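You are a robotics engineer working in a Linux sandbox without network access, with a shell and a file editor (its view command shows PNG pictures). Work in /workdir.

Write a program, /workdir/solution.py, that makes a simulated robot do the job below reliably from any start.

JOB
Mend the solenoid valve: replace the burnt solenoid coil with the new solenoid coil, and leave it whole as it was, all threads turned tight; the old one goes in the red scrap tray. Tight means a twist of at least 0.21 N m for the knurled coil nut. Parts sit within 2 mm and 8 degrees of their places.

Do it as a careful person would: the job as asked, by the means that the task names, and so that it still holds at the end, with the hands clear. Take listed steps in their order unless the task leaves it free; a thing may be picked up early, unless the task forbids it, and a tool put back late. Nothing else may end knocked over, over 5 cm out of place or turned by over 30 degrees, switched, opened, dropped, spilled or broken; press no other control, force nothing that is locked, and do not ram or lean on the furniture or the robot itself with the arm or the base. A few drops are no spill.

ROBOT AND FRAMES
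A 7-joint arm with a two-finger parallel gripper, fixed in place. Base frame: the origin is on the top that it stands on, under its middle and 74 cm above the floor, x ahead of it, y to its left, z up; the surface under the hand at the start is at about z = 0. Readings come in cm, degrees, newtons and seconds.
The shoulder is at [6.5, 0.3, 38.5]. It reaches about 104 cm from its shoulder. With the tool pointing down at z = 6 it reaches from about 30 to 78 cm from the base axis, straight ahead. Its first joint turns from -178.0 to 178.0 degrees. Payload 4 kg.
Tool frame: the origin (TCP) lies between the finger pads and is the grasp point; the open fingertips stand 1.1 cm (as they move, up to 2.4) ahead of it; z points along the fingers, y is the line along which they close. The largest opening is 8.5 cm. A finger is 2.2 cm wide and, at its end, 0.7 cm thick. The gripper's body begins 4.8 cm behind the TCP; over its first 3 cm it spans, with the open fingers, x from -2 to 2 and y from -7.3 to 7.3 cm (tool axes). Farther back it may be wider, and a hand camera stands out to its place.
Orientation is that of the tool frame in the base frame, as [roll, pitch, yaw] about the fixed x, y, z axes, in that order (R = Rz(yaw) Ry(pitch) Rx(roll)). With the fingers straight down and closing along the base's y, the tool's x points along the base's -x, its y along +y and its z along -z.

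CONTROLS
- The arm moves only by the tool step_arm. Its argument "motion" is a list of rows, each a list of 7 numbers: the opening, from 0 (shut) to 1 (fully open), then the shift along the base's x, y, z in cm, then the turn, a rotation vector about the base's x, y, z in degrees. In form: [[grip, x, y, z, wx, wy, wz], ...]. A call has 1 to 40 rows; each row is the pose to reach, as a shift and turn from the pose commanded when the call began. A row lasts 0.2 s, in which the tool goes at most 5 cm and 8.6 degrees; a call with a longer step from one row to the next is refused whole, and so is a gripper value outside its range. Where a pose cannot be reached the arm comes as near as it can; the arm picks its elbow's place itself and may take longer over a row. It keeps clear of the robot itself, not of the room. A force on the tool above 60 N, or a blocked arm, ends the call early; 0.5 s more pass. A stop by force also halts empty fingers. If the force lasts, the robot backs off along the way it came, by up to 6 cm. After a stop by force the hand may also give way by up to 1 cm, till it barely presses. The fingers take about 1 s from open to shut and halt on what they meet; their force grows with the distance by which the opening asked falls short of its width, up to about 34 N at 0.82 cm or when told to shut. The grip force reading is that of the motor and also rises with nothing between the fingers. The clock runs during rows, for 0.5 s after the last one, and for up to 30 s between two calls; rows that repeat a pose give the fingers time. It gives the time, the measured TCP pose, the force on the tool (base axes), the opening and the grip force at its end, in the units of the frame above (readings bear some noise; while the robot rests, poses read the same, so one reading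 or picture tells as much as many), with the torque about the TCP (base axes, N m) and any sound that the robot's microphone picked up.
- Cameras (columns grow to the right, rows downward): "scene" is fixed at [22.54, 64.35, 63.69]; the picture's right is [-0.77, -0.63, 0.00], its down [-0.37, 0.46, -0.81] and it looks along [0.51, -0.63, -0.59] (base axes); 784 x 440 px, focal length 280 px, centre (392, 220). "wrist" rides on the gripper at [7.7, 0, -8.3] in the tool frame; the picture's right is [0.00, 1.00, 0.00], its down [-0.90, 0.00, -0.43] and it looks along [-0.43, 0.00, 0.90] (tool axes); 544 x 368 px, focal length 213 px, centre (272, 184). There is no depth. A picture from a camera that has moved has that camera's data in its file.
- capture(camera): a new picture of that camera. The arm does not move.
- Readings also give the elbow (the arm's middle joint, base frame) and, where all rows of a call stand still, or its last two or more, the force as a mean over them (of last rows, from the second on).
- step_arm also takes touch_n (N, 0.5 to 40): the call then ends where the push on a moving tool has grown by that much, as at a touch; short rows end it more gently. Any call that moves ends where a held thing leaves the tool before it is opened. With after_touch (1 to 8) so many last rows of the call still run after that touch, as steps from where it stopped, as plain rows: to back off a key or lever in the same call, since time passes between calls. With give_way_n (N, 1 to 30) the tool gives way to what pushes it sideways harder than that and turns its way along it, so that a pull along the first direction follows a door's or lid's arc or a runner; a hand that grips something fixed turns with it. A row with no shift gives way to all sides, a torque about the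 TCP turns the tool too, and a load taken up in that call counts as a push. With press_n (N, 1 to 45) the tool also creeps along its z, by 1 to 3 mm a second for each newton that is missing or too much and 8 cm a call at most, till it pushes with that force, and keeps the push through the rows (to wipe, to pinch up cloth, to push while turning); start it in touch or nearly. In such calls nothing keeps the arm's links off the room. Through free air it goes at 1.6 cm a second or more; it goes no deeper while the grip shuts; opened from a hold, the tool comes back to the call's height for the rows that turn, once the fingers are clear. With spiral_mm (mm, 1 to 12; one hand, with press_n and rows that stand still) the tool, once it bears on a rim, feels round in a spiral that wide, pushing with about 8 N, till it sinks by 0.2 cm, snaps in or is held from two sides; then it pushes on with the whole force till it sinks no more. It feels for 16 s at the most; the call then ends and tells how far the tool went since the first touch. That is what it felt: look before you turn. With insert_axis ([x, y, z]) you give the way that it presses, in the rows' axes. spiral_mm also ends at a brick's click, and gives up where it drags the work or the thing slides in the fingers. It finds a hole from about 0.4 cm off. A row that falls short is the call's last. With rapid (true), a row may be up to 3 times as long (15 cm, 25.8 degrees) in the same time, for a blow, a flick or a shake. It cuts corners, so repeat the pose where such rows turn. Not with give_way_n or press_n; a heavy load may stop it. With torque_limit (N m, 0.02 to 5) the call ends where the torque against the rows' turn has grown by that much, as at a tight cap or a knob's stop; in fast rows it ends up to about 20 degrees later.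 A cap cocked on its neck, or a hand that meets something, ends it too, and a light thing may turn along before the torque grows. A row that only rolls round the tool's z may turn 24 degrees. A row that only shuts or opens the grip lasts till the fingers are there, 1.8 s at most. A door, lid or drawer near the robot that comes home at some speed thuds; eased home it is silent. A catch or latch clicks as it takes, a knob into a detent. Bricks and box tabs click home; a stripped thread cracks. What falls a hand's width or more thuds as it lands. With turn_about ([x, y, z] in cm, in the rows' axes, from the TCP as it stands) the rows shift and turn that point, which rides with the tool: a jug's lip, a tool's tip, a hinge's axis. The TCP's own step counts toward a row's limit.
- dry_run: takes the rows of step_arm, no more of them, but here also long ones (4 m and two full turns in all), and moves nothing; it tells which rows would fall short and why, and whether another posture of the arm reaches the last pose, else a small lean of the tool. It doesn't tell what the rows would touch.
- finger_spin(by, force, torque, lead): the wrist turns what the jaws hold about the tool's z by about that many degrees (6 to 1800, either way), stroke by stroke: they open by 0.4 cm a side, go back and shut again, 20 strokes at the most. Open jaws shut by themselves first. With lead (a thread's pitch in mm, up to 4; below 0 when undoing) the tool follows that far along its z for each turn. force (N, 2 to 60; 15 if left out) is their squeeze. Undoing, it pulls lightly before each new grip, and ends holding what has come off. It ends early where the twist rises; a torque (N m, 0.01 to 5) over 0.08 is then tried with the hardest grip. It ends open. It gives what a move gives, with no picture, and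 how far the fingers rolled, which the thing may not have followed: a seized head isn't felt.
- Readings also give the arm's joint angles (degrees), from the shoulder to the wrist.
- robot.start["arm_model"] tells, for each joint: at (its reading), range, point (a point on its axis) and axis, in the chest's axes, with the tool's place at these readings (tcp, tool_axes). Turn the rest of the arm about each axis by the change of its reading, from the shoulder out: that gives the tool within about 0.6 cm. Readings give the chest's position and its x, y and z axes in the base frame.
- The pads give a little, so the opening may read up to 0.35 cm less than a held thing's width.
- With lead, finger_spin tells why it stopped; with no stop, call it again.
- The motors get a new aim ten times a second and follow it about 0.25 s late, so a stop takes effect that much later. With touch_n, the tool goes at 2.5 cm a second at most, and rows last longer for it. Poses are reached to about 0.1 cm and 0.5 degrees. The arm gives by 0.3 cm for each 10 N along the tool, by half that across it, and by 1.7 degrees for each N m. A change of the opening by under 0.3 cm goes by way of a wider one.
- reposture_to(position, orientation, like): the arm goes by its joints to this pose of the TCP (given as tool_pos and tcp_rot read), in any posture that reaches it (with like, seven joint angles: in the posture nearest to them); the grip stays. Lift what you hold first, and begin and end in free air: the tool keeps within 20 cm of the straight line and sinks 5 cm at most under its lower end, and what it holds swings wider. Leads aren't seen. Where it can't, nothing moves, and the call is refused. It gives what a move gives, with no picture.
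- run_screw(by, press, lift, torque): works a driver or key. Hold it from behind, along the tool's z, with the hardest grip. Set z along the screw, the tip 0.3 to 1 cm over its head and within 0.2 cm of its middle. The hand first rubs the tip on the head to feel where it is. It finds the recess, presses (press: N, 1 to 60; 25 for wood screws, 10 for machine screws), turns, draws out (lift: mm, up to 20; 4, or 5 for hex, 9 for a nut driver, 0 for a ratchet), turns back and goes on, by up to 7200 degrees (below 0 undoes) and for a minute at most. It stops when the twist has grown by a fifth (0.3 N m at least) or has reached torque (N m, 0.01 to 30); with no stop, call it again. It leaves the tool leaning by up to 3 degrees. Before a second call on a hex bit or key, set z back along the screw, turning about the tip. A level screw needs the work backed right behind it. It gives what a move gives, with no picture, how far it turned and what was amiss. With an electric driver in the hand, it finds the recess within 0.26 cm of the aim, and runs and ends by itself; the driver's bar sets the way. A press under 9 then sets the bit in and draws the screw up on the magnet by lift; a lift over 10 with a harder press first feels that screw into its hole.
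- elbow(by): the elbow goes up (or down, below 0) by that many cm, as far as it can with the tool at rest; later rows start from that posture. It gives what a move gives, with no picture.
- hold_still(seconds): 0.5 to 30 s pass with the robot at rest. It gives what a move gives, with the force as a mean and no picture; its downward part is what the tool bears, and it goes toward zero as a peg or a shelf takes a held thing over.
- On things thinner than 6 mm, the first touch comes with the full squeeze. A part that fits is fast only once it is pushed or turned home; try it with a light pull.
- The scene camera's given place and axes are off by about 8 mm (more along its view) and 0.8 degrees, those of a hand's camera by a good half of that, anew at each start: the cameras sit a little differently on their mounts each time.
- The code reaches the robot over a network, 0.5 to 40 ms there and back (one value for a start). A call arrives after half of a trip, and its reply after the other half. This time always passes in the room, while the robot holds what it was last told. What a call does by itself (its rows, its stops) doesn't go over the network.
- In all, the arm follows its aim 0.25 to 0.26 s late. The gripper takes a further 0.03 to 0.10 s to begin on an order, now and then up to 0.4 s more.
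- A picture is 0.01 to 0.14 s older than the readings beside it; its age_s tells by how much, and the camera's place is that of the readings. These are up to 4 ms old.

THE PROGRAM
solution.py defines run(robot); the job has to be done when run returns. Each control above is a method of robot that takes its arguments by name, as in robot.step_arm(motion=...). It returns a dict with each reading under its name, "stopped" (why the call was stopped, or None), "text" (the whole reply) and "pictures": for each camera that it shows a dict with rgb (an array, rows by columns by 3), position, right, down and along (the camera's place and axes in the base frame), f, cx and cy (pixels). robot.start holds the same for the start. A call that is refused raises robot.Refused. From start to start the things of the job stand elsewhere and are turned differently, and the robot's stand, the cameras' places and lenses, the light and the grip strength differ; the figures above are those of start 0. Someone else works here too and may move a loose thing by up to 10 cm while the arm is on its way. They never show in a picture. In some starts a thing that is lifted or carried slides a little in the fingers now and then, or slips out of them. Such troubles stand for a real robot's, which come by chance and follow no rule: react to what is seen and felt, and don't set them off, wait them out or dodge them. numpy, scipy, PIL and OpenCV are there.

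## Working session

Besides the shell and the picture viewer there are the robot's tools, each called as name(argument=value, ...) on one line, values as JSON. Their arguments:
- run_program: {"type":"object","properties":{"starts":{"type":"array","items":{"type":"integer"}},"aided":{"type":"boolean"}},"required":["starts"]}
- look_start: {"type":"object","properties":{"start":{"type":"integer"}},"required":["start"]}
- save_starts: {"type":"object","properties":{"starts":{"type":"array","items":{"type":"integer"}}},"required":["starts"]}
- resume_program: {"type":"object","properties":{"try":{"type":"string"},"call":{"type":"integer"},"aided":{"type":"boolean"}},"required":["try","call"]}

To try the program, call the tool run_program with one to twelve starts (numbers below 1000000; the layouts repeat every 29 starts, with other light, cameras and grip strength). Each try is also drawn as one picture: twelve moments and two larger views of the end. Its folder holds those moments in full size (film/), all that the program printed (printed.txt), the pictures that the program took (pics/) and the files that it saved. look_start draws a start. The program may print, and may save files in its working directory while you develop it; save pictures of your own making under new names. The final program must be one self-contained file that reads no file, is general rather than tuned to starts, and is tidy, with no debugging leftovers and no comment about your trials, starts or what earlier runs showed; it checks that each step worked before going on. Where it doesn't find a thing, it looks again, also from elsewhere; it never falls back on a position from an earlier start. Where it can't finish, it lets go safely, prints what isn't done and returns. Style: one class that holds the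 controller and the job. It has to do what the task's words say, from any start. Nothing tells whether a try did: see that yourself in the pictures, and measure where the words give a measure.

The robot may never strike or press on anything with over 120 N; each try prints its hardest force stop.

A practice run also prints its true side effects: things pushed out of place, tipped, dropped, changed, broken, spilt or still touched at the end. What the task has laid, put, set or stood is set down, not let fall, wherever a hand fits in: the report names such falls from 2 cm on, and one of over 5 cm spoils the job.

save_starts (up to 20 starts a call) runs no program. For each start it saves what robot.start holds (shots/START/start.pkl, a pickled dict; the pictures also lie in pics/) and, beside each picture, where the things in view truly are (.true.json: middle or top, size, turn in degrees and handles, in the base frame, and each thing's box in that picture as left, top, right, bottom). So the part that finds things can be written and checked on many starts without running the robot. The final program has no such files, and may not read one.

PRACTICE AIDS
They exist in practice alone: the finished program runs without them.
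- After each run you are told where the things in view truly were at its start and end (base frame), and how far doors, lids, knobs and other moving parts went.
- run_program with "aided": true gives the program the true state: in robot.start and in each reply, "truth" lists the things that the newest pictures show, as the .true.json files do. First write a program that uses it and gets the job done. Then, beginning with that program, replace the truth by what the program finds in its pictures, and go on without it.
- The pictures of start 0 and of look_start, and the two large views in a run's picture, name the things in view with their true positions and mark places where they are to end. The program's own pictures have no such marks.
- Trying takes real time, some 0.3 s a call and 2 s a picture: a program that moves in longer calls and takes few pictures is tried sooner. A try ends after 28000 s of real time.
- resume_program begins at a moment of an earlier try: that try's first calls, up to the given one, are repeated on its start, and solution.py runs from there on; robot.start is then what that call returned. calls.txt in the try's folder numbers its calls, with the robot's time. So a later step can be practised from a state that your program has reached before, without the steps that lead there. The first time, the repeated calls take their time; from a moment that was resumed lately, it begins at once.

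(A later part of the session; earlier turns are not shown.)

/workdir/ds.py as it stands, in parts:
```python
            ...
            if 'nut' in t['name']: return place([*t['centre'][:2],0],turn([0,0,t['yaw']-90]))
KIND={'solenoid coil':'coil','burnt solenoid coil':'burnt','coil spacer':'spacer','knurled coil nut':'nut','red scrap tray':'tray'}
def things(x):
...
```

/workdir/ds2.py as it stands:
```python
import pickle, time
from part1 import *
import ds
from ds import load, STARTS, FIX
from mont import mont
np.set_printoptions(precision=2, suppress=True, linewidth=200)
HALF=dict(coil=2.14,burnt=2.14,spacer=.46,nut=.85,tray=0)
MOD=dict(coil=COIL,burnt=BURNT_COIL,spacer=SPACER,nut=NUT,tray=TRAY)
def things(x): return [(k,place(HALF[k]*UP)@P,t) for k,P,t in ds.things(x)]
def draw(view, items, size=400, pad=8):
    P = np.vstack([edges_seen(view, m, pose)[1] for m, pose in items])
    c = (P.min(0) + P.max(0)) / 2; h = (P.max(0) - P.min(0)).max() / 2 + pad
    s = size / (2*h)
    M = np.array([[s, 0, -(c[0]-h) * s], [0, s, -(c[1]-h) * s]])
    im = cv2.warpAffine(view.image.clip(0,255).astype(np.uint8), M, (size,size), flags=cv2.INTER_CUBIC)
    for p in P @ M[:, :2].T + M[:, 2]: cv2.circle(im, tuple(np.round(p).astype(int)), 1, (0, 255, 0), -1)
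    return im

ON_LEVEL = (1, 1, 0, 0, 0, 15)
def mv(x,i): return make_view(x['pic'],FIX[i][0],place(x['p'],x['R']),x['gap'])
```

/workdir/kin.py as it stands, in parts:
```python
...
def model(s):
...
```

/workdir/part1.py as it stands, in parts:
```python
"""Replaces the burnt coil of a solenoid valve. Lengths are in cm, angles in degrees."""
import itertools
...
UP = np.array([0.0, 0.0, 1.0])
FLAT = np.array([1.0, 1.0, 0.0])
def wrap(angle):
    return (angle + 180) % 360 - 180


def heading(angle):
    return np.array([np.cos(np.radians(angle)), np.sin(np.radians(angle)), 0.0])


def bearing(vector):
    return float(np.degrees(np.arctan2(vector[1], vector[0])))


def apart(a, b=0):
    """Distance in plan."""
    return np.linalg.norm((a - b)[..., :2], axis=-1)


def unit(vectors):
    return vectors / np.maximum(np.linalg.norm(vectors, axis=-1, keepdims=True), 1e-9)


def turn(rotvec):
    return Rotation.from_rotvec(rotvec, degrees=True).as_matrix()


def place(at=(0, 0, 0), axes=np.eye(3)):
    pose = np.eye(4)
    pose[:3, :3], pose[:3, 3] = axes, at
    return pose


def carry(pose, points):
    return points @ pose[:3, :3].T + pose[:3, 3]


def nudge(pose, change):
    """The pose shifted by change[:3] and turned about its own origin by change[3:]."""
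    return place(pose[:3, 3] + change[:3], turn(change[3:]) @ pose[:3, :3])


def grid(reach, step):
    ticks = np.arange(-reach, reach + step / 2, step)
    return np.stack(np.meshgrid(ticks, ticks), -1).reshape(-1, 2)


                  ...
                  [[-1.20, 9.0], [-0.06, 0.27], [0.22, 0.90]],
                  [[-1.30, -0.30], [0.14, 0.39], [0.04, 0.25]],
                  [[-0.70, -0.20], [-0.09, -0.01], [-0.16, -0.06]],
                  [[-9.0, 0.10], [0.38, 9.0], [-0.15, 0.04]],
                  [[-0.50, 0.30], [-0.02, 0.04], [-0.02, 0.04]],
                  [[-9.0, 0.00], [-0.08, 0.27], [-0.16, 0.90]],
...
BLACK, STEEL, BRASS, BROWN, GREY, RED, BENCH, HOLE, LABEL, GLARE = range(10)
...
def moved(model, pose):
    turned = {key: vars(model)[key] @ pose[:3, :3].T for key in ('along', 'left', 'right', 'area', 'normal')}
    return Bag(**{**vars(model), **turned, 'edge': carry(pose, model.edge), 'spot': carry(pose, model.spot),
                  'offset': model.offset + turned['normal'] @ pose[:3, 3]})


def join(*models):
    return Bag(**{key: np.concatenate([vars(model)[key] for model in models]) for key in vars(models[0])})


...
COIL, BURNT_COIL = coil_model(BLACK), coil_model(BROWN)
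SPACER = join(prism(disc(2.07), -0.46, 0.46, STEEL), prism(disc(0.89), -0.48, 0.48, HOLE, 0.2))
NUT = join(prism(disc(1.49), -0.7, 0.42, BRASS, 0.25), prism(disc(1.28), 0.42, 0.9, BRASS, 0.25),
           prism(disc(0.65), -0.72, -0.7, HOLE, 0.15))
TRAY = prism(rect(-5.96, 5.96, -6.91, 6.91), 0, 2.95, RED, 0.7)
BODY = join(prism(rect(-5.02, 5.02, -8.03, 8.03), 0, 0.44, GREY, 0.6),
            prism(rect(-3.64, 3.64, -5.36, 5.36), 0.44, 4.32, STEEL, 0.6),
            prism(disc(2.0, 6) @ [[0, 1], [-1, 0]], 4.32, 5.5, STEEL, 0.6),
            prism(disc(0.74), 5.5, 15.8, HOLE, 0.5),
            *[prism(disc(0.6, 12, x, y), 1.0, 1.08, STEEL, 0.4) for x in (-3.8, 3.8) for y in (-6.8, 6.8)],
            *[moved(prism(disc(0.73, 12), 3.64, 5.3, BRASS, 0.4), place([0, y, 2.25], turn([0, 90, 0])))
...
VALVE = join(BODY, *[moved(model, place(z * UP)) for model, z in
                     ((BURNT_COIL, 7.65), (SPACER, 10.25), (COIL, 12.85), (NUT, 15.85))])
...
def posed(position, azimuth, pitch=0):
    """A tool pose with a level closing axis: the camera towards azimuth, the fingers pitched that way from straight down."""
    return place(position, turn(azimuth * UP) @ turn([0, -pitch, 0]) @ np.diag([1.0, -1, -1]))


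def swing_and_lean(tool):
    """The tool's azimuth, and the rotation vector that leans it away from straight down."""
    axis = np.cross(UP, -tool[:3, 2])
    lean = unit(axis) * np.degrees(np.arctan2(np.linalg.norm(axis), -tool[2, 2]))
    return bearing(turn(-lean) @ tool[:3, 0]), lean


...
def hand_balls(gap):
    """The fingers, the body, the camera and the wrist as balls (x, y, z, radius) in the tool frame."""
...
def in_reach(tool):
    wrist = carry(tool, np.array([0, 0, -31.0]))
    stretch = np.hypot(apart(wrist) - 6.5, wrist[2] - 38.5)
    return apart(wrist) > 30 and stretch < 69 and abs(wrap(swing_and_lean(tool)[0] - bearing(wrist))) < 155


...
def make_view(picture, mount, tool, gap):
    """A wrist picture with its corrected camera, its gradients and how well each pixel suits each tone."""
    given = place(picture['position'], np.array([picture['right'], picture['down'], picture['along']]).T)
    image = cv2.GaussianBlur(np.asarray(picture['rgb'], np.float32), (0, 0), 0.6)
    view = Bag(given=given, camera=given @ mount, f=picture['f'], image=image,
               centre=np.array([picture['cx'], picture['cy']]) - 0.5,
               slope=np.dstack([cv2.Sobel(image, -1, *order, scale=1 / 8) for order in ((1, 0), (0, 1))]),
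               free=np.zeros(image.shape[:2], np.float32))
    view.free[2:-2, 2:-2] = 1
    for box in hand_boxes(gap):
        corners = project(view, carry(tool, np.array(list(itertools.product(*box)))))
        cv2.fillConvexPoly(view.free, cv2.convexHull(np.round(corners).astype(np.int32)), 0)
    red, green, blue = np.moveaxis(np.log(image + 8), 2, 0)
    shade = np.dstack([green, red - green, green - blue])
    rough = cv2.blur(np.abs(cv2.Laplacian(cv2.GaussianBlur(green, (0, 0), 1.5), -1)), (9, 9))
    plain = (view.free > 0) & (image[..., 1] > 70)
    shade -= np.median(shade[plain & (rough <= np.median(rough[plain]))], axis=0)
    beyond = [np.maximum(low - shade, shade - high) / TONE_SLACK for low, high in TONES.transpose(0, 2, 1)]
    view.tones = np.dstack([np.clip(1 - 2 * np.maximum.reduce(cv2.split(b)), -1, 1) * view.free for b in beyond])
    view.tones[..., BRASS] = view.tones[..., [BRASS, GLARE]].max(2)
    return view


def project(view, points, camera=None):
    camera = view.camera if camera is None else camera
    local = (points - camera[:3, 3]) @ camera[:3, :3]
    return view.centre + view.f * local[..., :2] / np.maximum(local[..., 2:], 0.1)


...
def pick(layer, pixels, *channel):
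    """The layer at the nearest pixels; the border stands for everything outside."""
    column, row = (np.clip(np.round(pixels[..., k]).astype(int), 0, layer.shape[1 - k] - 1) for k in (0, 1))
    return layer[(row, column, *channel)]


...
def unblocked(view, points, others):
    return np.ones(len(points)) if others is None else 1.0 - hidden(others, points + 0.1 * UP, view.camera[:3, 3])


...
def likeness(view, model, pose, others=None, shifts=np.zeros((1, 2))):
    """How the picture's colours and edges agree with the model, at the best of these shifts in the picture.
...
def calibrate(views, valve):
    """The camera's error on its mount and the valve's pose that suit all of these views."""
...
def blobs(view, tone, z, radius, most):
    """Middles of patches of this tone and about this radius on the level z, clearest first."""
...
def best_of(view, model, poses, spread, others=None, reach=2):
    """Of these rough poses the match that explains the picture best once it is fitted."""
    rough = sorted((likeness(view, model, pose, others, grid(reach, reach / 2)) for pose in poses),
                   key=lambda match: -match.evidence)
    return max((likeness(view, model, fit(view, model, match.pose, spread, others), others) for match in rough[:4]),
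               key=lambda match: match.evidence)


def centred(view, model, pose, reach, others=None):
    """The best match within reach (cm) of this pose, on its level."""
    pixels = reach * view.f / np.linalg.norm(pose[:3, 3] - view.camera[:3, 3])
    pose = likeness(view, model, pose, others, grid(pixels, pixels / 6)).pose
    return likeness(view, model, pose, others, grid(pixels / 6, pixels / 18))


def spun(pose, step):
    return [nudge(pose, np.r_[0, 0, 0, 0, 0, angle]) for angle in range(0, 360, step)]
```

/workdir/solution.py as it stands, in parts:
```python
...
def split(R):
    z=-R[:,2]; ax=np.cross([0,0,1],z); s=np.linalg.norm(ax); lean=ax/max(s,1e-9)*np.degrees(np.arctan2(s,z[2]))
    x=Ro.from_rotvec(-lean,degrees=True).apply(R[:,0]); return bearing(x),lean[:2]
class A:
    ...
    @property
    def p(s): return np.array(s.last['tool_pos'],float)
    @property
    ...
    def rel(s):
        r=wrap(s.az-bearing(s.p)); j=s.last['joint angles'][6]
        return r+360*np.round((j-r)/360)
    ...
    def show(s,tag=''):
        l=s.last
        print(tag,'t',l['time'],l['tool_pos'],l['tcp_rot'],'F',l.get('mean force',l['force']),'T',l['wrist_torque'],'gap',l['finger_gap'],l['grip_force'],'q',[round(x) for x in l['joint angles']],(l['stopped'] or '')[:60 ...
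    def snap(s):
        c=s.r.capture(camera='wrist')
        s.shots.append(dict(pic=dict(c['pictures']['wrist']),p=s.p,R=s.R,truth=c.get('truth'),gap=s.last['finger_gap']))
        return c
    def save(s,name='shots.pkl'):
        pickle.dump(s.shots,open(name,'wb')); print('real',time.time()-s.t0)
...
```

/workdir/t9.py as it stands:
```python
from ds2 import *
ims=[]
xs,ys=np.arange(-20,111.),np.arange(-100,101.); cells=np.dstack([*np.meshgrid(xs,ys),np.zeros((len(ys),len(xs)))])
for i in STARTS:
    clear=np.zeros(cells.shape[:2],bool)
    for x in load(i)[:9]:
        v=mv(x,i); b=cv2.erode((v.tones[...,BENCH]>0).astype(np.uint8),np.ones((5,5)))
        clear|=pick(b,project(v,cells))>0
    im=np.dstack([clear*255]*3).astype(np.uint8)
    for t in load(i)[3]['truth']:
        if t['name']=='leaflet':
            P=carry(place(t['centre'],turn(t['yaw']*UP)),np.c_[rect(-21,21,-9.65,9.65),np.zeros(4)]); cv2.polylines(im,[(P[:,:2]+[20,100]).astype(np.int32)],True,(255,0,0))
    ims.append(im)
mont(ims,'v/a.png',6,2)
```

View /workdir/v/a.png

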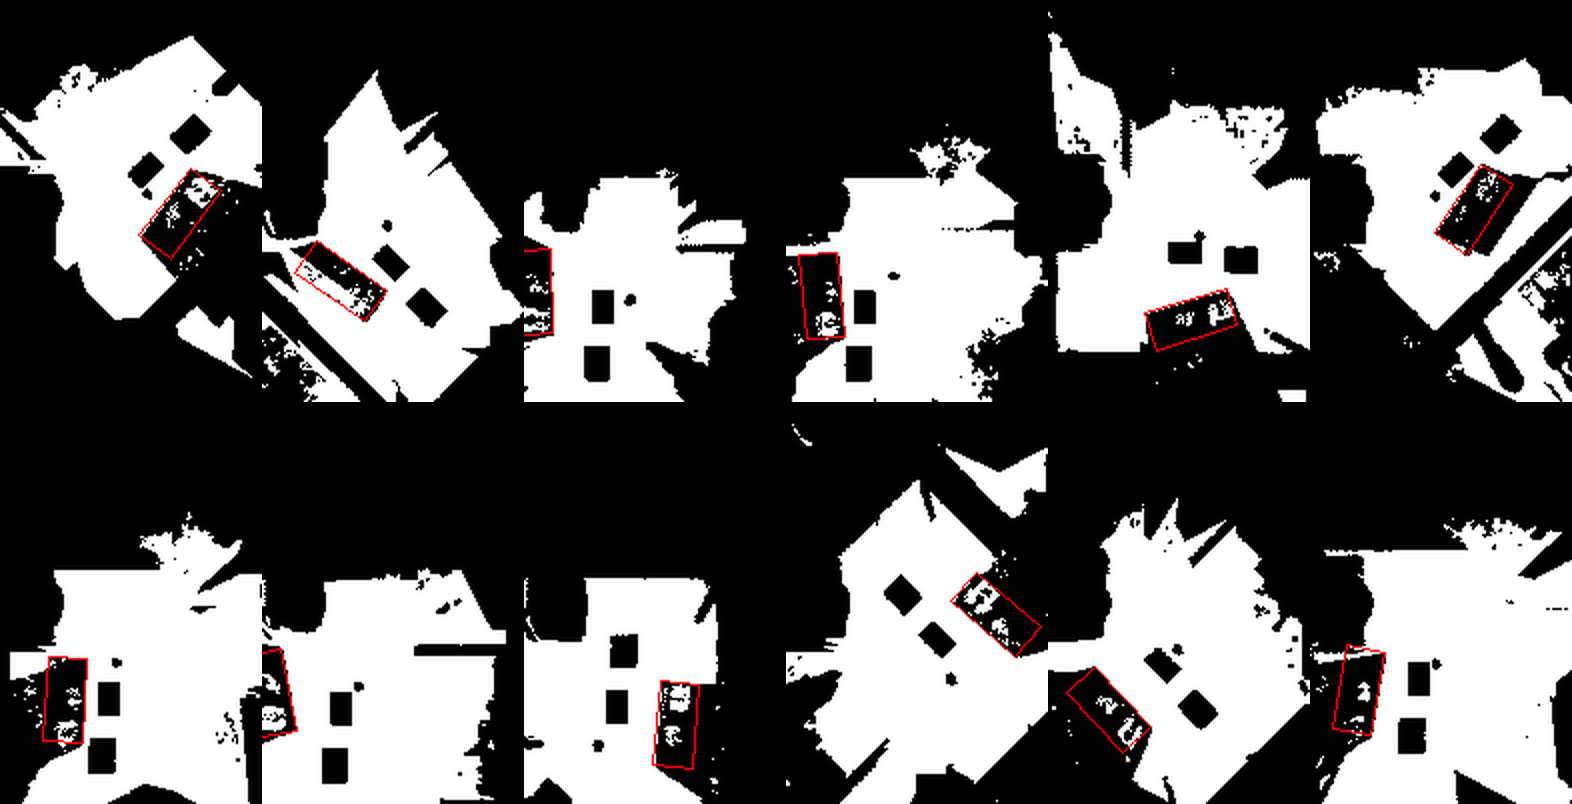

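```bash
cd /workdir; python - <<'E'
s=open('part1.py').read()
s=s.replace("[[-1.30, -0.30], [0.14, 0.39], [0.04, 0.25]]","[[-1.30, 0.00], [0.12, 0.39], [0.02, 0.25]]").replace("[[-0.50, 0.30], [-0.02, 0.04], [-0.02, 0.04]]","[[-0.60, 0.30], [-0.02, 0.04], [-0.02, 0.04]]")
s=s.replace("""    view.tones[..., BRASS] = view.tones[..., [BRASS, GLARE]].max(2)
    return view
""","""    view.tones[..., BRASS] = view.tones[..., [BRASS, GLARE]].max(2)
    bare = (view.tones[..., BENCH] > 0) & (np.linalg.norm(view.slope, axis=2) < 9)
    _, patches = cv2.connectedComponents(cv2.erode(bare.astype(np.uint8), np.ones((3, 3))))
    size, light = np.bincount(patches.ravel()), np.bincount(patches.ravel(), shade[..., 0].ravel())
    view.bench = ((size > 8000) & (light > -0.2 * size))[patches] & (patches > 0)
    return view
""")
open('part1.py','w').write(s)
E
sed -i "s/b=cv2.erode.*$/b=v.bench/" t9.py; python t9.py
cat > part2.py <<'E'


# ---------------------------------------------------------------- the job

STEM_TOP = 15.9
PALM_STOP = 11.3          # the lowest TCP over the stem at which the palm stays off its tip
BLOCK_TOP, PLATE_TOP, TRAY_FLOOR = 4.32, 0.44, 0.4
THREAD_PITCH, THREAD_LENGTH = 0.15, 0.9
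STROKE = 220              # how far the wrist turns the nut in one grip
PITCH_RANGE = (-30, 60)   # how far the hand can pitch just above the bench
LOOK_HEIGHT = 22

# How far a fit may go in x, y, z and about x, y, z.
ON_LEVEL, ON_STEM, ANYHOW = (1, 1, 0, 0, 0, 15), (0.1, 0.1, 0.5, 1, 1, 15), (0.3, 0.3, 0.3, 4, 4, 8)

MAP_X, MAP_Y = np.arange(-30.0, 111), np.arange(-110.0, 111)
CELLS = np.dstack([*np.meshgrid(MAP_X, MAP_Y), np.zeros((len(MAP_Y), len(MAP_X)))])


def raised(pose, by):
    return place(by * UP) @ pose


def tilt(pose):
    return np.degrees(np.arccos(np.clip(pose[2, 2], -1, 1)))


def loose_part(name, model, tone, radius, half, seat, depth):
    """half is half its height, seat the height of its middle on the valve, depth the TCP's height over its middle."""
    return Bag(name=name, model=model, tone=tone, radius=radius, half=half, seat=seat, depth=depth,
               lug=half > 2, pose=None, grip=None, fell=False)


class ValveRepair:
    """Strips the valve's stem, scraps the burnt coil and builds the stack again with the new one.

    A step that may work at another go raises InterruptedError; RuntimeError ends the job.
    """

    def __init__(self, robot):
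        self.robot, self.reading = robot, robot.start
        self.opening, self.held = 1.0, None
        self.mount, self.valve = np.eye(4), None
        self.bench = np.zeros(CELLS.shape[:2], bool)
        self.nut = loose_part('coil nut', NUT, BRASS, 1.5, 0.85, 15.85, 1.8)
        self.upper = loose_part('sound coil', COIL, BLACK, 2.1, 2.14, 12.85, 1.65)
        self.spacer = loose_part('spacer', SPACER, STEEL, 2.1, 0.46, 10.25, 1.95)
        self.burnt = loose_part('burnt coil', BURNT_COIL, BROWN, 2.1, 2.14, 7.65, 3.7)
        self.new = loose_part('new coil', COIL, BLACK, 2.1, 2.14, 7.65, 2.95)
        self.tray = loose_part('scrap tray', TRAY, RED, 6.5, 0, 0, 0)
        self.parts = [self.nut, self.upper, self.spacer, self.burnt, self.new]

    def run(self):
        steps = [('find the valve', self.find_valve), ('find the tray', self.find, self.tray),
                 ('find the new coil', self.find, self.new), ('take off the nut', self.take_off, self.nut),
                 ('take off the sound coil', self.take_off, self.upper),
                 ('take off the spacer', self.take_off, self.spacer), ('scrap the burnt coil', self.scrap),
                 ('fit the new coil', self.put_on, self.new), ('fit the spacer', self.put_on, self.spacer),
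                 ('fit the sound coil', self.put_on, self.upper), ('screw the nut tight', self.screw_on),
                 ('check the valve', self.inspect)]
        try:
            while steps:
                self.persist(*steps[0][1:])
                steps.pop(0)
        except (RuntimeError, self.robot.Refused) as trouble:
            print(f'Stopped: {trouble}. Not done: {"; ".join(step[0] for step in steps)}.')
        self.withdraw()

    def persist(self, step, *arguments):
        for _ in range(10):
            try:
                return step(*arguments)
            except InterruptedError as trouble:
                last = trouble
                self.recover()
        raise RuntimeError(last)

    def recover(self):
        """Empties the hand without letting anything fall, and takes it up out of the way."""
        try:
            if self.held:
                self.lift()
                self.park()
        except InterruptedError:
            return
        self.jaws(max(self.opening, 0.6))
        self.lift()

    def withdraw(self):
        try:
            self.recover()
            self.move(raised(self.tool, max(0, 28 - self.tool[2, 3])))
        except (InterruptedError, RuntimeError, self.robot.Refused) as trouble:
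            print(f'The hand could not be taken clear: {trouble}.')

    # ------------------------------------------------------------ moving

    @property
    def tool(self):
        axes = Rotation.from_euler('xyz', self.reading['tcp_rot'], degrees=True).as_matrix()
        return place(self.reading['tool_pos'], axes)

    @property
    def gap(self):
        return self.reading['finger_gap']

    @property
    def stem(self):
        return self.valve[:3, 3]

    def step(self, rows, **guard):
        """Runs rows of shift and turn; tells whether the guard ended them, and notices a lost part."""
        motion = [[float(number) for number in (self.opening, *row)] for row in rows]
        self.reading = self.robot.step_arm(motion=motion, **guard)
        stopped, part = self.reading['stopped'] or '', self.held
        if part:
            part.pose = self.tool @ part.grip
            if self.gap < 0.7:
                self.held, part.fell = None, True
                self.reading = self.robot.hold_still(seconds=1.5)
                raise InterruptedError(f'the {part.name} slipped out of the fingers')
        if stopped and 'asked' not in stopped:
            raise InterruptedError(stopped)
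        return bool(stopped)

    def jaws(self, opening):
        self.opening = opening
        self.step(np.zeros((2, 6)))

    def path(self, goal, pace=4.0):
        """Poses on the straight way to goal; the wrist turns the way that stays within its range."""
        start = self.tool
        (first, first_lean), (last, last_lean) = swing_and_lean(start), swing_and_lean(goal)
        here, there = (bearing(carry(pose, np.array([0, 0, -31.0]))) for pose in (start, goal))
        wound = wrap(first - here)
        wound += 360 * np.round((self.reading['joint angles'][6] - wound) / 360)
        swing, shift = wrap(last - there) - wound + wrap(there - here), goal[:3, 3] - start[:3, 3]
        count = int(1 + max(np.linalg.norm(shift) / pace, (abs(swing) + np.linalg.norm(last_lean - first_lean)) / 8))
        return [place(start[:3, 3] + share * shift, turn(first_lean + share * (last_lean - first_lean))
                      @ posed(0, first + share * swing)[:3, :3]) for share in np.arange(1, count + 1) / count]

    def move(self, goal, pace=None, **guard):
        """Goes straight to goal at pace cm a row; tells whether the guard stopped it short."""
        for _ in range(6):
            start, poses = self.tool, self.path(goal, pace or (2.0 if self.held else 4.0))
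            rows = [np.r_[pose[:3, 3] - start[:3, 3],
                          Rotation.from_matrix(pose[:3, :3] @ start[:3, :3].T).as_rotvec(degrees=True)]
                    for pose in poses[:38]]
            if self.step(rows + rows[-1:] * 2, **guard):
                return True
            if len(poses) <= 38:
                break
        return False

    def settle(self, goal, tolerance=0.05):
        for _ in range(3):
            self.move(goal)
            if np.linalg.norm(self.tool[:3, 3] - goal[:3, 3]) < tolerance:
                return
        if np.linalg.norm(self.tool[:3, 3] - goal[:3, 3]) > 0.5:
            raise InterruptedError('the arm fell short of a pose')

    def lift(self):
        """Straight up till the hand and what it holds are off the bench, and off the stem if near it."""
        lowest = self.held.pose[2, 3] - self.held.half if self.held else self.tool[2, 3] - 2.4
        near = self.valve is not None and apart(self.tool[:3, 3], self.stem) < 6
        rise = (STEM_TOP + 1.5 if near else 5) - lowest
        if rise > 0:
            self.move(raised(self.tool, rise), pace=1.2)

    def travel(self, goal):
        """Up, across and down to goal, as high as the things on the way ask for."""
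        start, obstacles = self.tool, self.obstacles(self.held)
        way = [start] + self.path(goal, 2.5)
        for height in np.arange(max(start[2, 3], goal[2, 3]), 46, 1.5):
            if self.room([raised(pose, height - pose[2, 3]) for pose in way], self.gap, obstacles, self.held) > 1.2:
                break
        if height > start[2, 3] + 0.3:
            self.move(raised(start, height - start[2, 3]), pace=1.2 if self.held else None)
        if height > goal[2, 3] + 0.3:
            self.move(raised(goal, height - goal[2, 3]))
        self.move(goal)

    def twist(self, angle, **guard):
        """Rolls the hand about the stem (anticlockwise from above undoes); with shut fingers it follows the thread."""
        rise = THREAD_PITCH * angle / 360 if self.opening == 0 else 0
        shares = np.r_[np.linspace(0, 1, int(abs(angle) / 14) + 2)[1:], 1]
        return self.step(np.outer(shares, [0, 0, rise, 0, 0, angle]), **guard)

    # ------------------------------------------------------------ what is where

    def on_stem(self, part):
        return part.pose is not None and apart(part.pose[:3, 3], self.stem) < 0.6 and tilt(part.pose) < 15

    def support(self, point):
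        """The height of what a part at this point would rest on."""
        x, y, _ = np.abs(carry(np.linalg.inv(self.valve), point))
        if x < 5 and y < 8:
            return BLOCK_TOP if x < 3.7 and y < 5.4 else PLATE_TOP
        return TRAY_FLOOR if self.in_tray(point) else 0.0

    def in_tray(self, point):
        return self.tray.pose is not None and (np.abs(carry(np.linalg.inv(self.tray.pose), point))[:2] < [5.4, 6.4]).all()

    def others(self, part):
        """The valve and all parts but this one, as one model."""
        return join(moved(BODY, self.valve), *[moved(other.model, other.pose) for other in self.parts
                                               if other is not part and other.pose is not None])

    def note_footprint(self, thing, pose):
        """Counts the ground under a known thing as bench, so that only unknown things remain as clutter."""
        outline = carry(pose, thing.edge)[:, :2] - CELLS[0, 0, :2]
        ground = cv2.fillConvexPoly(np.zeros(self.bench.shape, np.uint8), cv2.convexHull(outline.astype(np.int32)), 1)
        self.bench |= cv2.dilate(ground, np.ones((7, 7))) > 0

    def open_bench(self):
        """For each cell its distance from the clutter (above 0) or into it (below 0)."""
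        bench = cv2.morphologyEx(self.bench.astype(np.uint8), cv2.MORPH_CLOSE, np.ones((3, 3)))
        return cv2.distanceTransform(bench, cv2.DIST_L2, 5) - cv2.distanceTransform(1 - bench, cv2.DIST_L2, 5)

    def obstacles(self, part):
        """Points on everything but this part; clutter is taken to rise steeply from its foot."""
        depth = self.open_bench()
        near = (depth < 0) & (apart(CELLS, self.stem) < 70)
        points = [CELLS[near] + np.minimum(-2.2 * depth[near], 27)[:, None] * UP, self.others(part).spot]
        if self.tray.pose is not None:
            points.append(carry(self.tray.pose, TRAY.edge))
        return cKDTree(np.vstack(points))

    @staticmethod
    def room(poses, gap, obstacles, held=None):
        """The least clearance of the hand, and of what it holds, at these poses."""
        balls = hand_balls(gap)
        if held:
            balls = np.vstack([balls, [*held.grip[:3, 3], max(held.half, 1.5)]])
        centres = np.array([carry(pose, balls[:, :3]) for pose in poses])
        above_bench = np.where(balls[:, 3] > 2.2, centres[..., 2], np.inf)
        return (np.minimum(obstacles.query(centres, distance_upper_bound=12)[0], above_bench) - balls[:, 3]).min()

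    # ------------------------------------------------------------ looking

    def look(self):
        view = make_view(self.robot.capture(camera='wrist')['pictures']['wrist'], self.mount, self.tool, self.gap)
        self.bench |= pick(view.bench, project(view, CELLS))
        return view

    def look_at(self, point, height, azimuth=None):
        """A picture from straight above the point, or from as near to that as the arm reaches."""
        obstacles, now = self.obstacles(self.held), swing_and_lean(self.tool)[0] if azimuth is None else azimuth
        options = []
        for swing, pitch, short in itertools.product(range(-180, 180, 30), (0, 15, 30), (0, 10, 20)):
            pose = posed(0, now + swing, pitch)
            pose[:3, 3] = point * FLAT + height * UP - 5.5 * heading(now + swing) - short * unit(point * FLAT)
            if in_reach(pose):
                tight = max(0, 2 - self.room([pose], self.gap, obstacles, self.held))
                options.append((abs(swing) / 60 + pitch / 5 + short + 3 * tight, tight, pose))
        if not options:
            return self.look()
        _, tight, pose = min(options, key=lambda option: option[0])
        self.travel(raised(pose, max(0, 33 - height) if tight > 1 else 0))
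        return self.look()

    def face_valve(self, height=LOOK_HEIGHT):
        """The tool pose over the stem from which the camera sees the lugs."""
        outward = bearing(self.stem)
        return posed(self.stem + height * UP, outward + np.clip(wrap(bearing(self.valve[:3, 0]) - outward), -140, 140))

    def valve_in(self, view):
        matches = [best_of(view, VALVE, spun(place(point * FLAT), 15), ON_LEVEL, reach=4)
                   for point in blobs(view, BRASS, self.nut.seat + 0.5, self.nut.radius, 8)]
        return max((match for match in matches if match.quality > 0.3), key=lambda match: match.quality, default=None)

    def find_valve(self):
        """Sweeps the bench for the valve, then measures it and the camera's mounting from several sides."""
        self.move(raised(self.tool, 42 - self.tool[2, 3]))
        start = bearing(self.tool[:3, 3])
        for swing in (0, -40, -80, 40, 80, 120, -120):
            outward = float(np.clip(start + swing, -150, 150))
            goal = posed(56 * heading(outward) + 42 * UP, outward)
            try:
                self.reading = self.robot.reposture_to(position=goal[:3, 3].tolist(), orientation=[180, 0, outward],
                                                       like=[outward, 20, 0, 80, 0, 80, 0])
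            except self.robot.Refused:
                self.move(goal)
            match = self.valve_in(self.look())
            if match:
                point = match.pose[:3, 3]
                self.move(posed(point + 36 * UP - 5.5 * unit(point), bearing(point)))
                views = [self.look()]
                match = self.valve_in(views[0])
            if match and match.quality > 0.5:
                break
        else:
            raise RuntimeError('the valve is not to be seen')
        self.valve = match.pose
        self.note_footprint(BODY, self.valve)
        front = self.face_valve(36)
        far_side = bearing(self.stem) - np.copysign(110, wrap(swing_and_lean(front)[0] - bearing(self.stem)))
        for pose in (posed(self.stem + 36 * UP, far_side), posed(self.stem + 21 * UP, far_side),
                     posed(self.stem + 21 * UP, bearing(self.stem)), self.face_valve(21), front):
            self.move(pose)
            views.append(self.look())
        self.mount, self.valve = calibrate(views, self.valve)
        if likeness(views[-2], VALVE, self.valve).quality < 0.6:
            raise InterruptedError('the valve could not be measured')
        for part in (self.nut, self.upper, self.spacer, self.burnt):
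            part.pose = raised(self.valve, part.seat)

    def stances(self, part, point, level, thorough):
        """Rough poses in which the part could rest at this point."""
        if part is self.tray:
            return spun(place(point * FLAT), 15)[:12]
        upright = place(point * FLAT + (level + part.half) * UP)
        if not thorough or part is self.spacer:
            return [upright]
        lying = place(point * FLAT + (level + part.radius) * UP, turn([0, 90, 0]) @ turn(180 * UP))
        return [upright, upright @ place(axes=turn([180, 0, 0]))] + spun(lying, 30)

    def refine(self, view, part, pose, others):
        """The best match near a rough pose, trying each way that a coil's lug may point."""
        poses = [pose]
        if part.lug and abs(pose[2, 2]) > 0.7:
            poses = spun(pose, 15)
        elif part.lug:
            level = pose @ place(axes=turn(bearing(pose[2, :2]) * UP))
            poses = [level @ place(axes=turn([flip, 0, 0]) @ turn(roll * UP))
                     for flip in (0, 180) for roll in range(-110, 111, 22)]
        match = best_of(view, part.model, poses, ON_LEVEL, others)
        if part.fell:
            tipped = best_of(view, part.model, [match.pose], ANYHOW, others)
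            match = tipped if tipped.quality > match.quality + 0.05 else match
        return match

    def sightings(self, view, part, thorough=False, around=None):
        """Places in this picture where the part may be, off the stem and not in the clutter; likeliest first."""
        others, depth, rough = self.others(part), self.open_bench(), []
        for level in (0, BLOCK_TOP) if thorough else (0,):
            points = blobs(view, part.tone, level + max(part.half, 1), part.radius * (1.15 if part.lug else 1), 20)
            if thorough and part is self.spacer:
                points = np.vstack([points, carry(self.valve, np.c_[grid(8, 2), np.full(81, level)])])
            for point in points[unblocked(view, points, others) > 0]:
                if around is not None and apart(point, around) > 2 + part.radius:
                    continue
                if pick(depth, point - CELLS[0, 0]) > -1 - part.radius and abs(self.support(point) - level) < 1:
                    rough.append(max((centred(view, part.model, pose, 0.6 * part.radius)
                                      for pose in self.stances(part, point, self.support(point), thorough)),
                                     key=lambda match: match.evidence))
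        rough.sort(key=lambda match: -match.quality)
        matches = [self.refine(view, part, match.pose, others) for match in rough[:4]]
        return sorted((match for match in matches if match.quality > 0.45 and match.colour > 0.1),
                      key=lambda match: -match.quality)

    def seen_on_stem(self, part):
        """Looks at the stem; if the part is on it, notes how it sits."""
        self.travel(self.face_valve())
        view, others = self.look(), self.others(part)
        heights = np.arange(part.seat, STEM_TOP + part.half + 0.5, 0.8)
        match = best_of(view, part.model, [raised(self.valve, z) for z in heights], ON_STEM, others)
        if part.lug:
            match = best_of(view, part.model, spun(match.pose, 15), ON_STEM, others)
        if match.quality < 0.5 or match.colour < 0.3:
            return False
        height = part.seat if match.pose[2, 3] < part.seat + (0.9 if part is self.spacer else 0.3) else match.pose[2, 3]
        part.pose = place(self.stem + height * UP, turn(bearing(match.pose[:3, 0]) * UP))
        return True

    def find(self, part):
        """Looks where the part last was, then from higher up and from all round; a close look settles it."""
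        last = self.stem if part.pose is None else part.pose[:3, 3] * FLAT
        if part.pose is not None and apart(last, self.stem) < 8 and self.seen_on_stem(part):
            return
        route = [(last, LOOK_HEIGHT, None)] * (part.pose is not None) + [(last, 36, None)]
        route += [(last + reach * heading(angle), 34, angle) for reach in (14, 32) for angle in range(0, 360, 60)]
        decoys = []
        for point, height, azimuth in route:
            view = self.look_at(point, height, azimuth)
            for thorough in (False, True)[:1 + part.fell]:
                for match in self.sightings(view, part, thorough)[:3]:
                    spot = match.pose[:3, 3]
                    if any(apart(spot, decoy) < 1.5 for decoy in decoys):
                        continue
                    close = view if height == LOOK_HEIGHT and apart(spot, point) < 2 else self.look_at(spot, LOOK_HEIGHT)
                    found = self.sightings(close, part, part.fell, spot)
                    if found and found[0].quality > 0.72:
                        part.pose = found[0].pose
                        self.note_footprint(part.model, part.pose)
                        return
                    decoys.append(spot)
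        raise RuntimeError(f'the {part.name} is not to be found')

    def gauge(self):
        """Measures how the held part sits in the fingers."""
        part, view = self.held, self.look()
        guesses = [nudge(part.pose, np.r_[0, 0, -sag, lean * self.tool[:3, 1]]) for sag in (0, 0.4, 0.8) for lean in (0, -7, 7)]
        match = best_of(view, part.model, guesses, ANYHOW, reach=6)
        if match.quality < 0.42:
            return False
        part.pose, part.grip = match.pose, np.linalg.inv(self.tool) @ match.pose
        return True

    # ------------------------------------------------------------ taking up and setting down

    def grasps(self, part):
        """Ways to take the part, as (cost, opening, tool pose); one that lets a fallen part be stood up is cheapest."""
        middle, axis = part.pose[:3, 3], part.pose[:3, 2]
        opening = (2 * part.radius + 2.2) / 8.5
        if tilt(part.pose) < 25 or (part is self.burnt and tilt(part.pose) > 155):
            lug = bearing(part.pose[:3, 0] if part.lug else self.valve[:3, 0])
            for swing, pitch in itertools.product(range(-180, 180, 10), (0, 12, 20, 28, 36)):
                shallow = part.lug and (pitch > 0 or 40 < abs(swing) < 140)
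                pose = posed(0, lug + swing, pitch)
                tip = middle + (max(part.depth, 3.55 * shallow) - 2.2) * UP
                pose[:3, 3] = tip - 2.2 * pose[:3, 2] + (0 if part.lug else 1.1 * np.sin(np.radians(pitch))) * UP
                awkward = part.lug and not in_reach(posed(self.stem + 15 * UP, bearing(self.valve[:3, 0]) + swing))
                yield abs(swing) / 120 + shallow + 3 * awkward + 3 * (pitch > 0) + pitch / 10, opening, pose
            return
        if tilt(part.pose) > 155:
            across = [bearing(part.pose[:3, 0]) + swing for swing in ((0, 180) if part.lug else range(0, 360, 15))]
            options = [(azimuth, pitch) for azimuth in across for pitch in (*PITCH_RANGE, 0)]
        else:
            options = [(bearing(axis), PITCH_RANGE[0]), (bearing(-axis), PITCH_RANGE[1]), (bearing(axis), 0), (bearing(-axis), 0)]
            opening = 1.0 if part.lug else opening
        for azimuth, pitch in options:
            pose = posed(0, azimuth, pitch)
            pose[:3, 3] = middle + (0.25 * part.radius - 2.3) * pose[:3, 2]
            corner = pose[2, 3] + 2.4 * pose[2, 2] - 1.1 * abs(pose[2, 0])
            askew = abs(wrap(azimuth - bearing(middle))) / (25 if pitch > 0 else 50) if pitch else 2.5
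            yield askew, opening, raised(pose, max(0, self.support(middle) + 0.25 - corner))

    def choose(self, options, obstacles, held=None):
        """Of these (cost, opening, tool pose) the best that the arm reaches with room around the hand."""
        rated = []
        for cost, opening, pose in options:
            if in_reach(pose) and in_reach(raised(pose, 15)):
                room = self.room([raised(pose, rise) for rise in (0, 2, 5, 9)], 8.5 * opening, obstacles, held)
                rated.append((cost + 2 * max(0, 1.5 - room) + 20 * max(0, -room), opening, pose))
        if not rated:
            raise RuntimeError('a part lies out of reach')
        return min(rated, key=lambda option: option[0])[1:]

    def take(self, part):
        """Finds the part, grips it and lifts it."""
        self.find(part)
        if self.on_stem(part):
            swing = wrap(bearing(part.pose[:3, 0]) - bearing(self.stem)) if part.lug else 0
            pose = self.face_valve(max(part.pose[2, 3] + part.depth, PALM_STOP))
            if part.lug:
                pose = posed(pose[:3, 3], bearing(self.stem) + (swing if abs(swing) < 150 else wrap(swing + 180)))
            self.opening = (2 * part.radius + 1.8) / 8.5
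            self.travel(raised(pose, 20 - pose[2, 3]))
            self.move(raised(pose, 1.5))
        else:
            self.opening, pose = self.choose(self.grasps(part), self.obstacles(part))
            self.travel(raised(pose, 4 + part.half))
            match = best_of(self.look(), part.model, [part.pose], ON_LEVEL, self.others(part), reach=4)
            if match.quality < 0.45:
                raise InterruptedError(f'the {part.name} is no longer where it was')
            pose[:3, 3] += match.pose[:3, 3] - part.pose[:3, 3]
            part.pose = match.pose
        if self.move(pose, pace=0.5, touch_n=8):
            self.move(raised(self.tool, 4))
            raise InterruptedError(f'the fingers met something on their way to the {part.name}')
        self.settle(pose, 0.08)
        self.clasp(part)
        self.lift()

    def clasp(self, part):
        wide = self.opening
        self.jaws(0)
        if not 2 * part.radius - 0.6 < self.gap < 2 * part.radius + 1.3:
            self.jaws(wide)
            raise InterruptedError(f'the fingers missed the {part.name}')
        self.held, part.grip = part, np.linalg.inv(self.tool) @ part.pose
        part.grip[1, 3] *= self.gap > 2 * part.radius + 0.4

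    def let_go(self):
        self.held = None
        self.jaws(min(1.0, (self.gap + 1.7) / 8.5))

    def lower(self, pose):
        """Sets the held part down by touch, with the tool at about this pose."""
        self.travel(raised(pose, 2))
        if not self.move(raised(pose, -1.5), pace=0.3, touch_n=3) or self.tool[2, 3] > pose[2, 3] + 1.2:
            raise InterruptedError(f'the {self.held.name} found no footing')
        self.let_go()
        self.move(raised(self.tool, 6))

    def resting(self, point, azimuth, pitch):
        """The tool pose at which the held part rests on this point."""
        part, pose = self.held, posed(0, azimuth, pitch)
        lie = pose @ part.grip
        bottom = min(carry(lie, part.model.edge)[:, 2].min(), 2.3 * pose[2, 2] - 1.1 * abs(pose[2, 0]))
        return place(point - lie[:3, 3] * FLAT - bottom * UP) @ pose

    def park(self):
        """Stands the held part on free bench near the valve: upright if the grip allows, else a quarter turn nearer."""
        part = self.held
        self.gauge()
        upright = np.degrees(np.arctan2(part.grip[0, 2], -part.grip[2, 2]))
        pitch = next(angle for angle in (wrap(upright + quarter) for quarter in (0, 90, -90, 180))
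                     if PITCH_RANGE[0] - 15.1 < angle < PITCH_RANGE[1] + 15.1 - 30 * 0)
        tipped = abs(upright) > 10
        pitch = np.clip(pitch, PITCH_RANGE[0] - 4, PITCH_RANGE[1] + 4) if tipped else 0
        obstacles = self.obstacles(part)
        cells = CELLS[::2, ::2][self.open_bench()[::2, ::2] > 7]
        cells = cells[(apart(cells) > 45) & (apart(cells) < (58 if abs(upright) > 25 else 68))]
        space = np.minimum(obstacles.query(cells + UP)[0], 10 if tipped else 7.5)
        cost = apart(cells, self.stem) / 10 - space
        options = []
        for index in np.argsort(cost)[:40]:
            front = bearing(cells[index]) if tipped else bearing(self.valve[:3, 0]) - part.lug * bearing(part.grip[:2, 0] * [1, -1])
            options += [(cost[index] + abs(swing) / 60, self.gap / 8.5 + 0.25, self.resting(cells[index], front + swing, pitch))
                        for swing in (0, -30, 30, -60, 60, 180)]
        self.lower(self.choose(options, obstacles)[1])

    def fetch(self, part):
        """Ends with the part held straight in the fingers over the stem, standing it up and gripping anew as needed."""
        for _ in range(6):
            self.take(part)
            if self.gauge() and part.grip[2, 2] < -np.cos(np.radians(8)) and in_reach(self.mounting(part, 20)):
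                return
            self.park()
        raise RuntimeError(f'the {part.name} could not be gripped straight')

    # ------------------------------------------------------------ taking the valve apart

    def nut_grip(self, side):
        """The tool pose round the nut at the start of a stroke: side is -1 for undoing, 1 for doing up."""
        return posed(self.stem + (self.nut.pose[2, 3] + self.nut.depth) * UP, bearing(self.stem) + side * STROKE / 2)

    def unscrew(self):
        """Turns the nut back, stroke by stroke, till a light pull lifts it; ends holding it."""
        nut = self.nut
        self.opening = 0.5
        self.travel(raised(self.nut_grip(-1), 3.5))
        for _ in range(16):
            self.settle(self.nut_grip(-1), 0.08)
            self.clasp(nut)
            self.held = None
            self.twist(STROKE)
            nut.pose = raised(nut.pose, THREAD_PITCH * STROKE / 360)
            if nut.pose[2, 3] > nut.seat + 0.75 * THREAD_LENGTH:
                height = self.tool[2, 3]
                self.step(np.outer([0.2, 0.4, 0.6, 0.6, 0.6, 0.6], [0, 0, 1, 0, 0, 0]))
                if self.tool[2, 3] > height + 0.35 and self.gap > 2:
                    self.held = nut
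                    return self.lift()
                self.step([[0, 0, -0.6, 0, 0, 0]] * 2)
            self.jaws(0.47)
            self.twist(-STROKE)
            if nut.pose[2, 3] > nut.seat + 1.3 * THREAD_LENGTH:
                break
        raise InterruptedError('the nut does not come off')

    def take_off(self, part):
        """Takes the part off the stem and parks it; one that fell off on the way is looked for and left."""
        self.find(part)
        if not self.on_stem(part):
            return
        if part is self.nut:
            self.unscrew()
        else:
            self.take(part)
        self.park()

    def scrap(self):
        part = self.burnt
        if part.fell:
            self.find(part)
        if not self.in_tray(part.pose[:3, 3]):
            self.find(self.tray)
            self.take(part)
            self.gauge()
            self.find(self.tray)
            middle = self.tray.pose[:3, 3] + TRAY_FLOOR * UP
            options = [(abs(swing) / 120 + pitch / 10 + near / 2, 0.75,
                        self.resting(middle - near * unit(middle * FLAT), bearing(middle) + swing, pitch))
                       for swing in range(-150, 151, 30) for pitch in (0, 6, 12, 18, 24, 30) for near in (0, 1.5)]
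            self.lower(self.choose(options, self.obstacles(part))[1])
            self.find(part)
        if not self.in_tray(part.pose[:3, 3]):
            raise InterruptedError('the burnt coil is not in the tray')

    # ------------------------------------------------------------ putting it together

    def mounting(self, part, height):
        """The tool pose that holds the part on the stem's line with its middle at this height."""
        if part.lug:
            return raised(self.valve, height) @ np.linalg.inv(part.grip)
        pose = self.nut_grip(1) if part is self.nut else self.face_valve()
        return place(self.stem + height * UP - (pose @ part.grip)[:3, 3]) @ pose

    def hover(self, part):
        """Brings the held part into line just over the stem's tip."""
        height = STEM_TOP + 1.2 + part.half
        self.travel(self.mounting(part, height))
        if not self.gauge():
            raise InterruptedError(f'the {part.name} sits askew in the fingers')
        self.settle(self.mounting(part, height))

    def slide_down(self, part):
        """Lowers the held part along the stem, feeling for the way where it catches, and lets go at its seat."""
        for aside in [0 * UP] + [0.12 * heading(angle) for angle in (0, 180, 90, 270)] + [0 * UP]:
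            self.hover(part)
            goal = place(aside) @ self.mounting(part, part.seat - 0.5)
            goal[2, 3] = max(goal[2, 3], PALM_STOP)
            self.settle(raised(goal, self.tool[2, 3] - goal[2, 3]))
            self.move(goal, pace=0.4, touch_n=6)
            if self.tool[2, 3] < goal[2, 3] + 1.2:
                return self.let_go()
            self.lift()
        raise InterruptedError(f'the {part.name} does not go down the stem')

    def misturned(self, part):
        return wrap(bearing(part.pose[:3, 0]) - bearing(self.valve[:3, 0])) if part.lug else 0

    def put_on(self, part):
        """Puts the part on the stem and sees that it is down, a coil with its lug towards the ports."""
        for _ in range(5):
            if self.on_stem(part) and part.pose[2, 3] == part.seat and abs(self.misturned(part)) < 2.5:
                return
            self.fetch(part)
            self.slide_down(part)
            self.lift()
            if not self.seen_on_stem(part):
                part.fell = True
                self.find(part)
        raise RuntimeError(f'the {part.name} does not sit right')

    def start_thread(self):
        nut = self.nut
        self.fetch(nut)
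        self.hover(nut)
        if not self.move(self.mounting(nut, nut.seat), pace=0.2, touch_n=4) or nut.pose[2, 3] > nut.seat + THREAD_LENGTH + 0.5:
            raise InterruptedError('the nut does not sit on the thread')
        self.held = None

    def screw_on(self):
        """Runs the nut down, stroke by stroke, and tightens it once it is seen to be home."""
        nut = self.nut
        self.start_thread()
        for _ in range(20):
            stiff = self.twist(-STROKE, torque_limit=0.17)
            height = self.tool[2, 3] - nut.depth
            if stiff and height < nut.seat + 0.35 and self.tighten():
                return
            self.jaws(0.47)
            nut.pose = raised(self.valve, max(height, nut.seat))
            self.twist(STROKE / 2 - wrap(swing_and_lean(self.tool)[0] - bearing(self.stem)))
            self.settle(self.nut_grip(1), 0.08)
            self.clasp(nut)
            self.held = None
        raise RuntimeError('the nut does not come tight')

    def tighten(self):
        for torque in (0.42, 0.32):
            self.reading = self.robot.finger_spin(by=90, force=30, lead=10 * THREAD_PITCH, torque=torque)
            self.opening = 0.47
            if 'twist' in (self.reading['stopped'] or ''):
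                return True
        return False

    def inspect(self):
        self.lift()
        if not self.seen_on_stem(self.nut) or self.nut.pose[2, 3] > self.nut.seat:
            raise RuntimeError('the nut is not down on the coil')


def run(robot):
    ValveRepair(robot).run()
E
cat > dev.py <<'E'


import pickle as _pk, time as _tm, traceback as _tb, functools as _ft
np.set_printoptions(precision=2, suppress=True, linewidth=200)
_L=[]; _S=[]; _D=[0]
def _d(x):
    if isinstance(x,Bag) and hasattr(x,'name'): return x.name
    if isinstance(x,Bag) and hasattr(x,'quality'): return f'q{x.quality:.2f}/c{x.colour:.2f}@{_d(x.pose)}'
    if isinstance(x,Bag): return 'view'
    if isinstance(x,np.ndarray) and x.shape==(4,4): return f'{x[:3,3]}y{bearing(x[:3,0]):.0f}t{tilt(x):.0f}'
    if isinstance(x,(list,tuple)): return '('+','.join(map(_d,x))+')'
    if isinstance(x,float): return f'{x:.2f}'
    return str(x)[:40]
def _wrap(name):
    f=getattr(ValveRepair,name)
    def g(self,*a,**k):
        if name=='move' and not k: return f(self,*a,**k)
        n=len(_L); _L.append(''); _D[0]+=1; t=self.reading['time']; r=''
        try:
            res=f(self,*a,**k); r=_d(res) if res is not None else ''; return res
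        except Exception as e: r='!!'+repr(e)[:90]; raise
        finally:
            _D[0]-=1; p=[x for x in a if isinstance(x,Bag) and hasattr(x,'name')] or ([self.held] if self.held else [])
            x=''
            if name in('find','seen_on_stem','gauge','take') and p and p[0].pose is not None: x=_d(p[0].pose)
            if name=='gauge' and p: x+=' grip '+_d(p[0].grip)+f' gap {self.gap}'
            if name in('move','twist','lower','tighten','clasp','look_at'): x=f"{_d(self.tool)} F{self.reading['force']} T{self.reading['wrist_torque'][2]} g{self.gap} {self.reading['grip_force']} q{[round(v) for v in self.reading['joint angles']]}"
            _L[n]=f"{t:6.1f} {' '*_D[0]}{name}{_d([v for v in a if name not in ('move','choose')])} -> {r} {x}"
    setattr(ValveRepair,name,g)
for _n in 'find_valve find take_off scrap put_on screw_on inspect take park lower fetch gauge seen_on_stem sightings look_at unscrew hover slide_down tighten move twist clasp recover valve_in choose'.split(): _wrap(_n)
_look=ValveRepair.look
def _lk(self):
    c=self.robot.capture(camera='wrist'); pic=dict(c['pictures']['wrist'])
    T=[t for t in c.get('truth') or [] if 'tilt' in t]
    _S.append(dict(pic=pic,p=self.tool[:3,3],R=self.tool[:3,:3],gap=self.gap,truth=c.get('truth'),mount=self.mount,t=self.reading['time'],valve=self.valve,poses={p.name:p.pose for p in self.parts+[self.tray]}))
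    _L.append(f"{self.reading['time']:6.1f} {' '*_D[0]}#{len(_S)-1}")
    view=make_view(pic,self.mount,self.tool,self.gap); self.bench|=pick(view.bench,project(view,CELLS)); return view
ValveRepair.look=_lk
def run(robot):
    job=ValveRepair(robot); t=_tm.time()
    try: globals().get('_main',ValveRepair.run)(job)
    except Exception: _L.append(_tb.format_exc()); print(_tb.format_exc()[-500:])
    finally:
        open('log.txt','w').write('\n'.join(_L)+'\n'); _pk.dump(_S,open('shots.pkl','wb'))
        print('real',round(_tm.time()-t),'troubles',[l.split('!!')[1][18:60] for l in _L if '!!' in l and l[7]!=' '][:6])
E
cat part1.py part2.py dev.py > solution.py; python -c "import solution"
```

```text
(no output)
```

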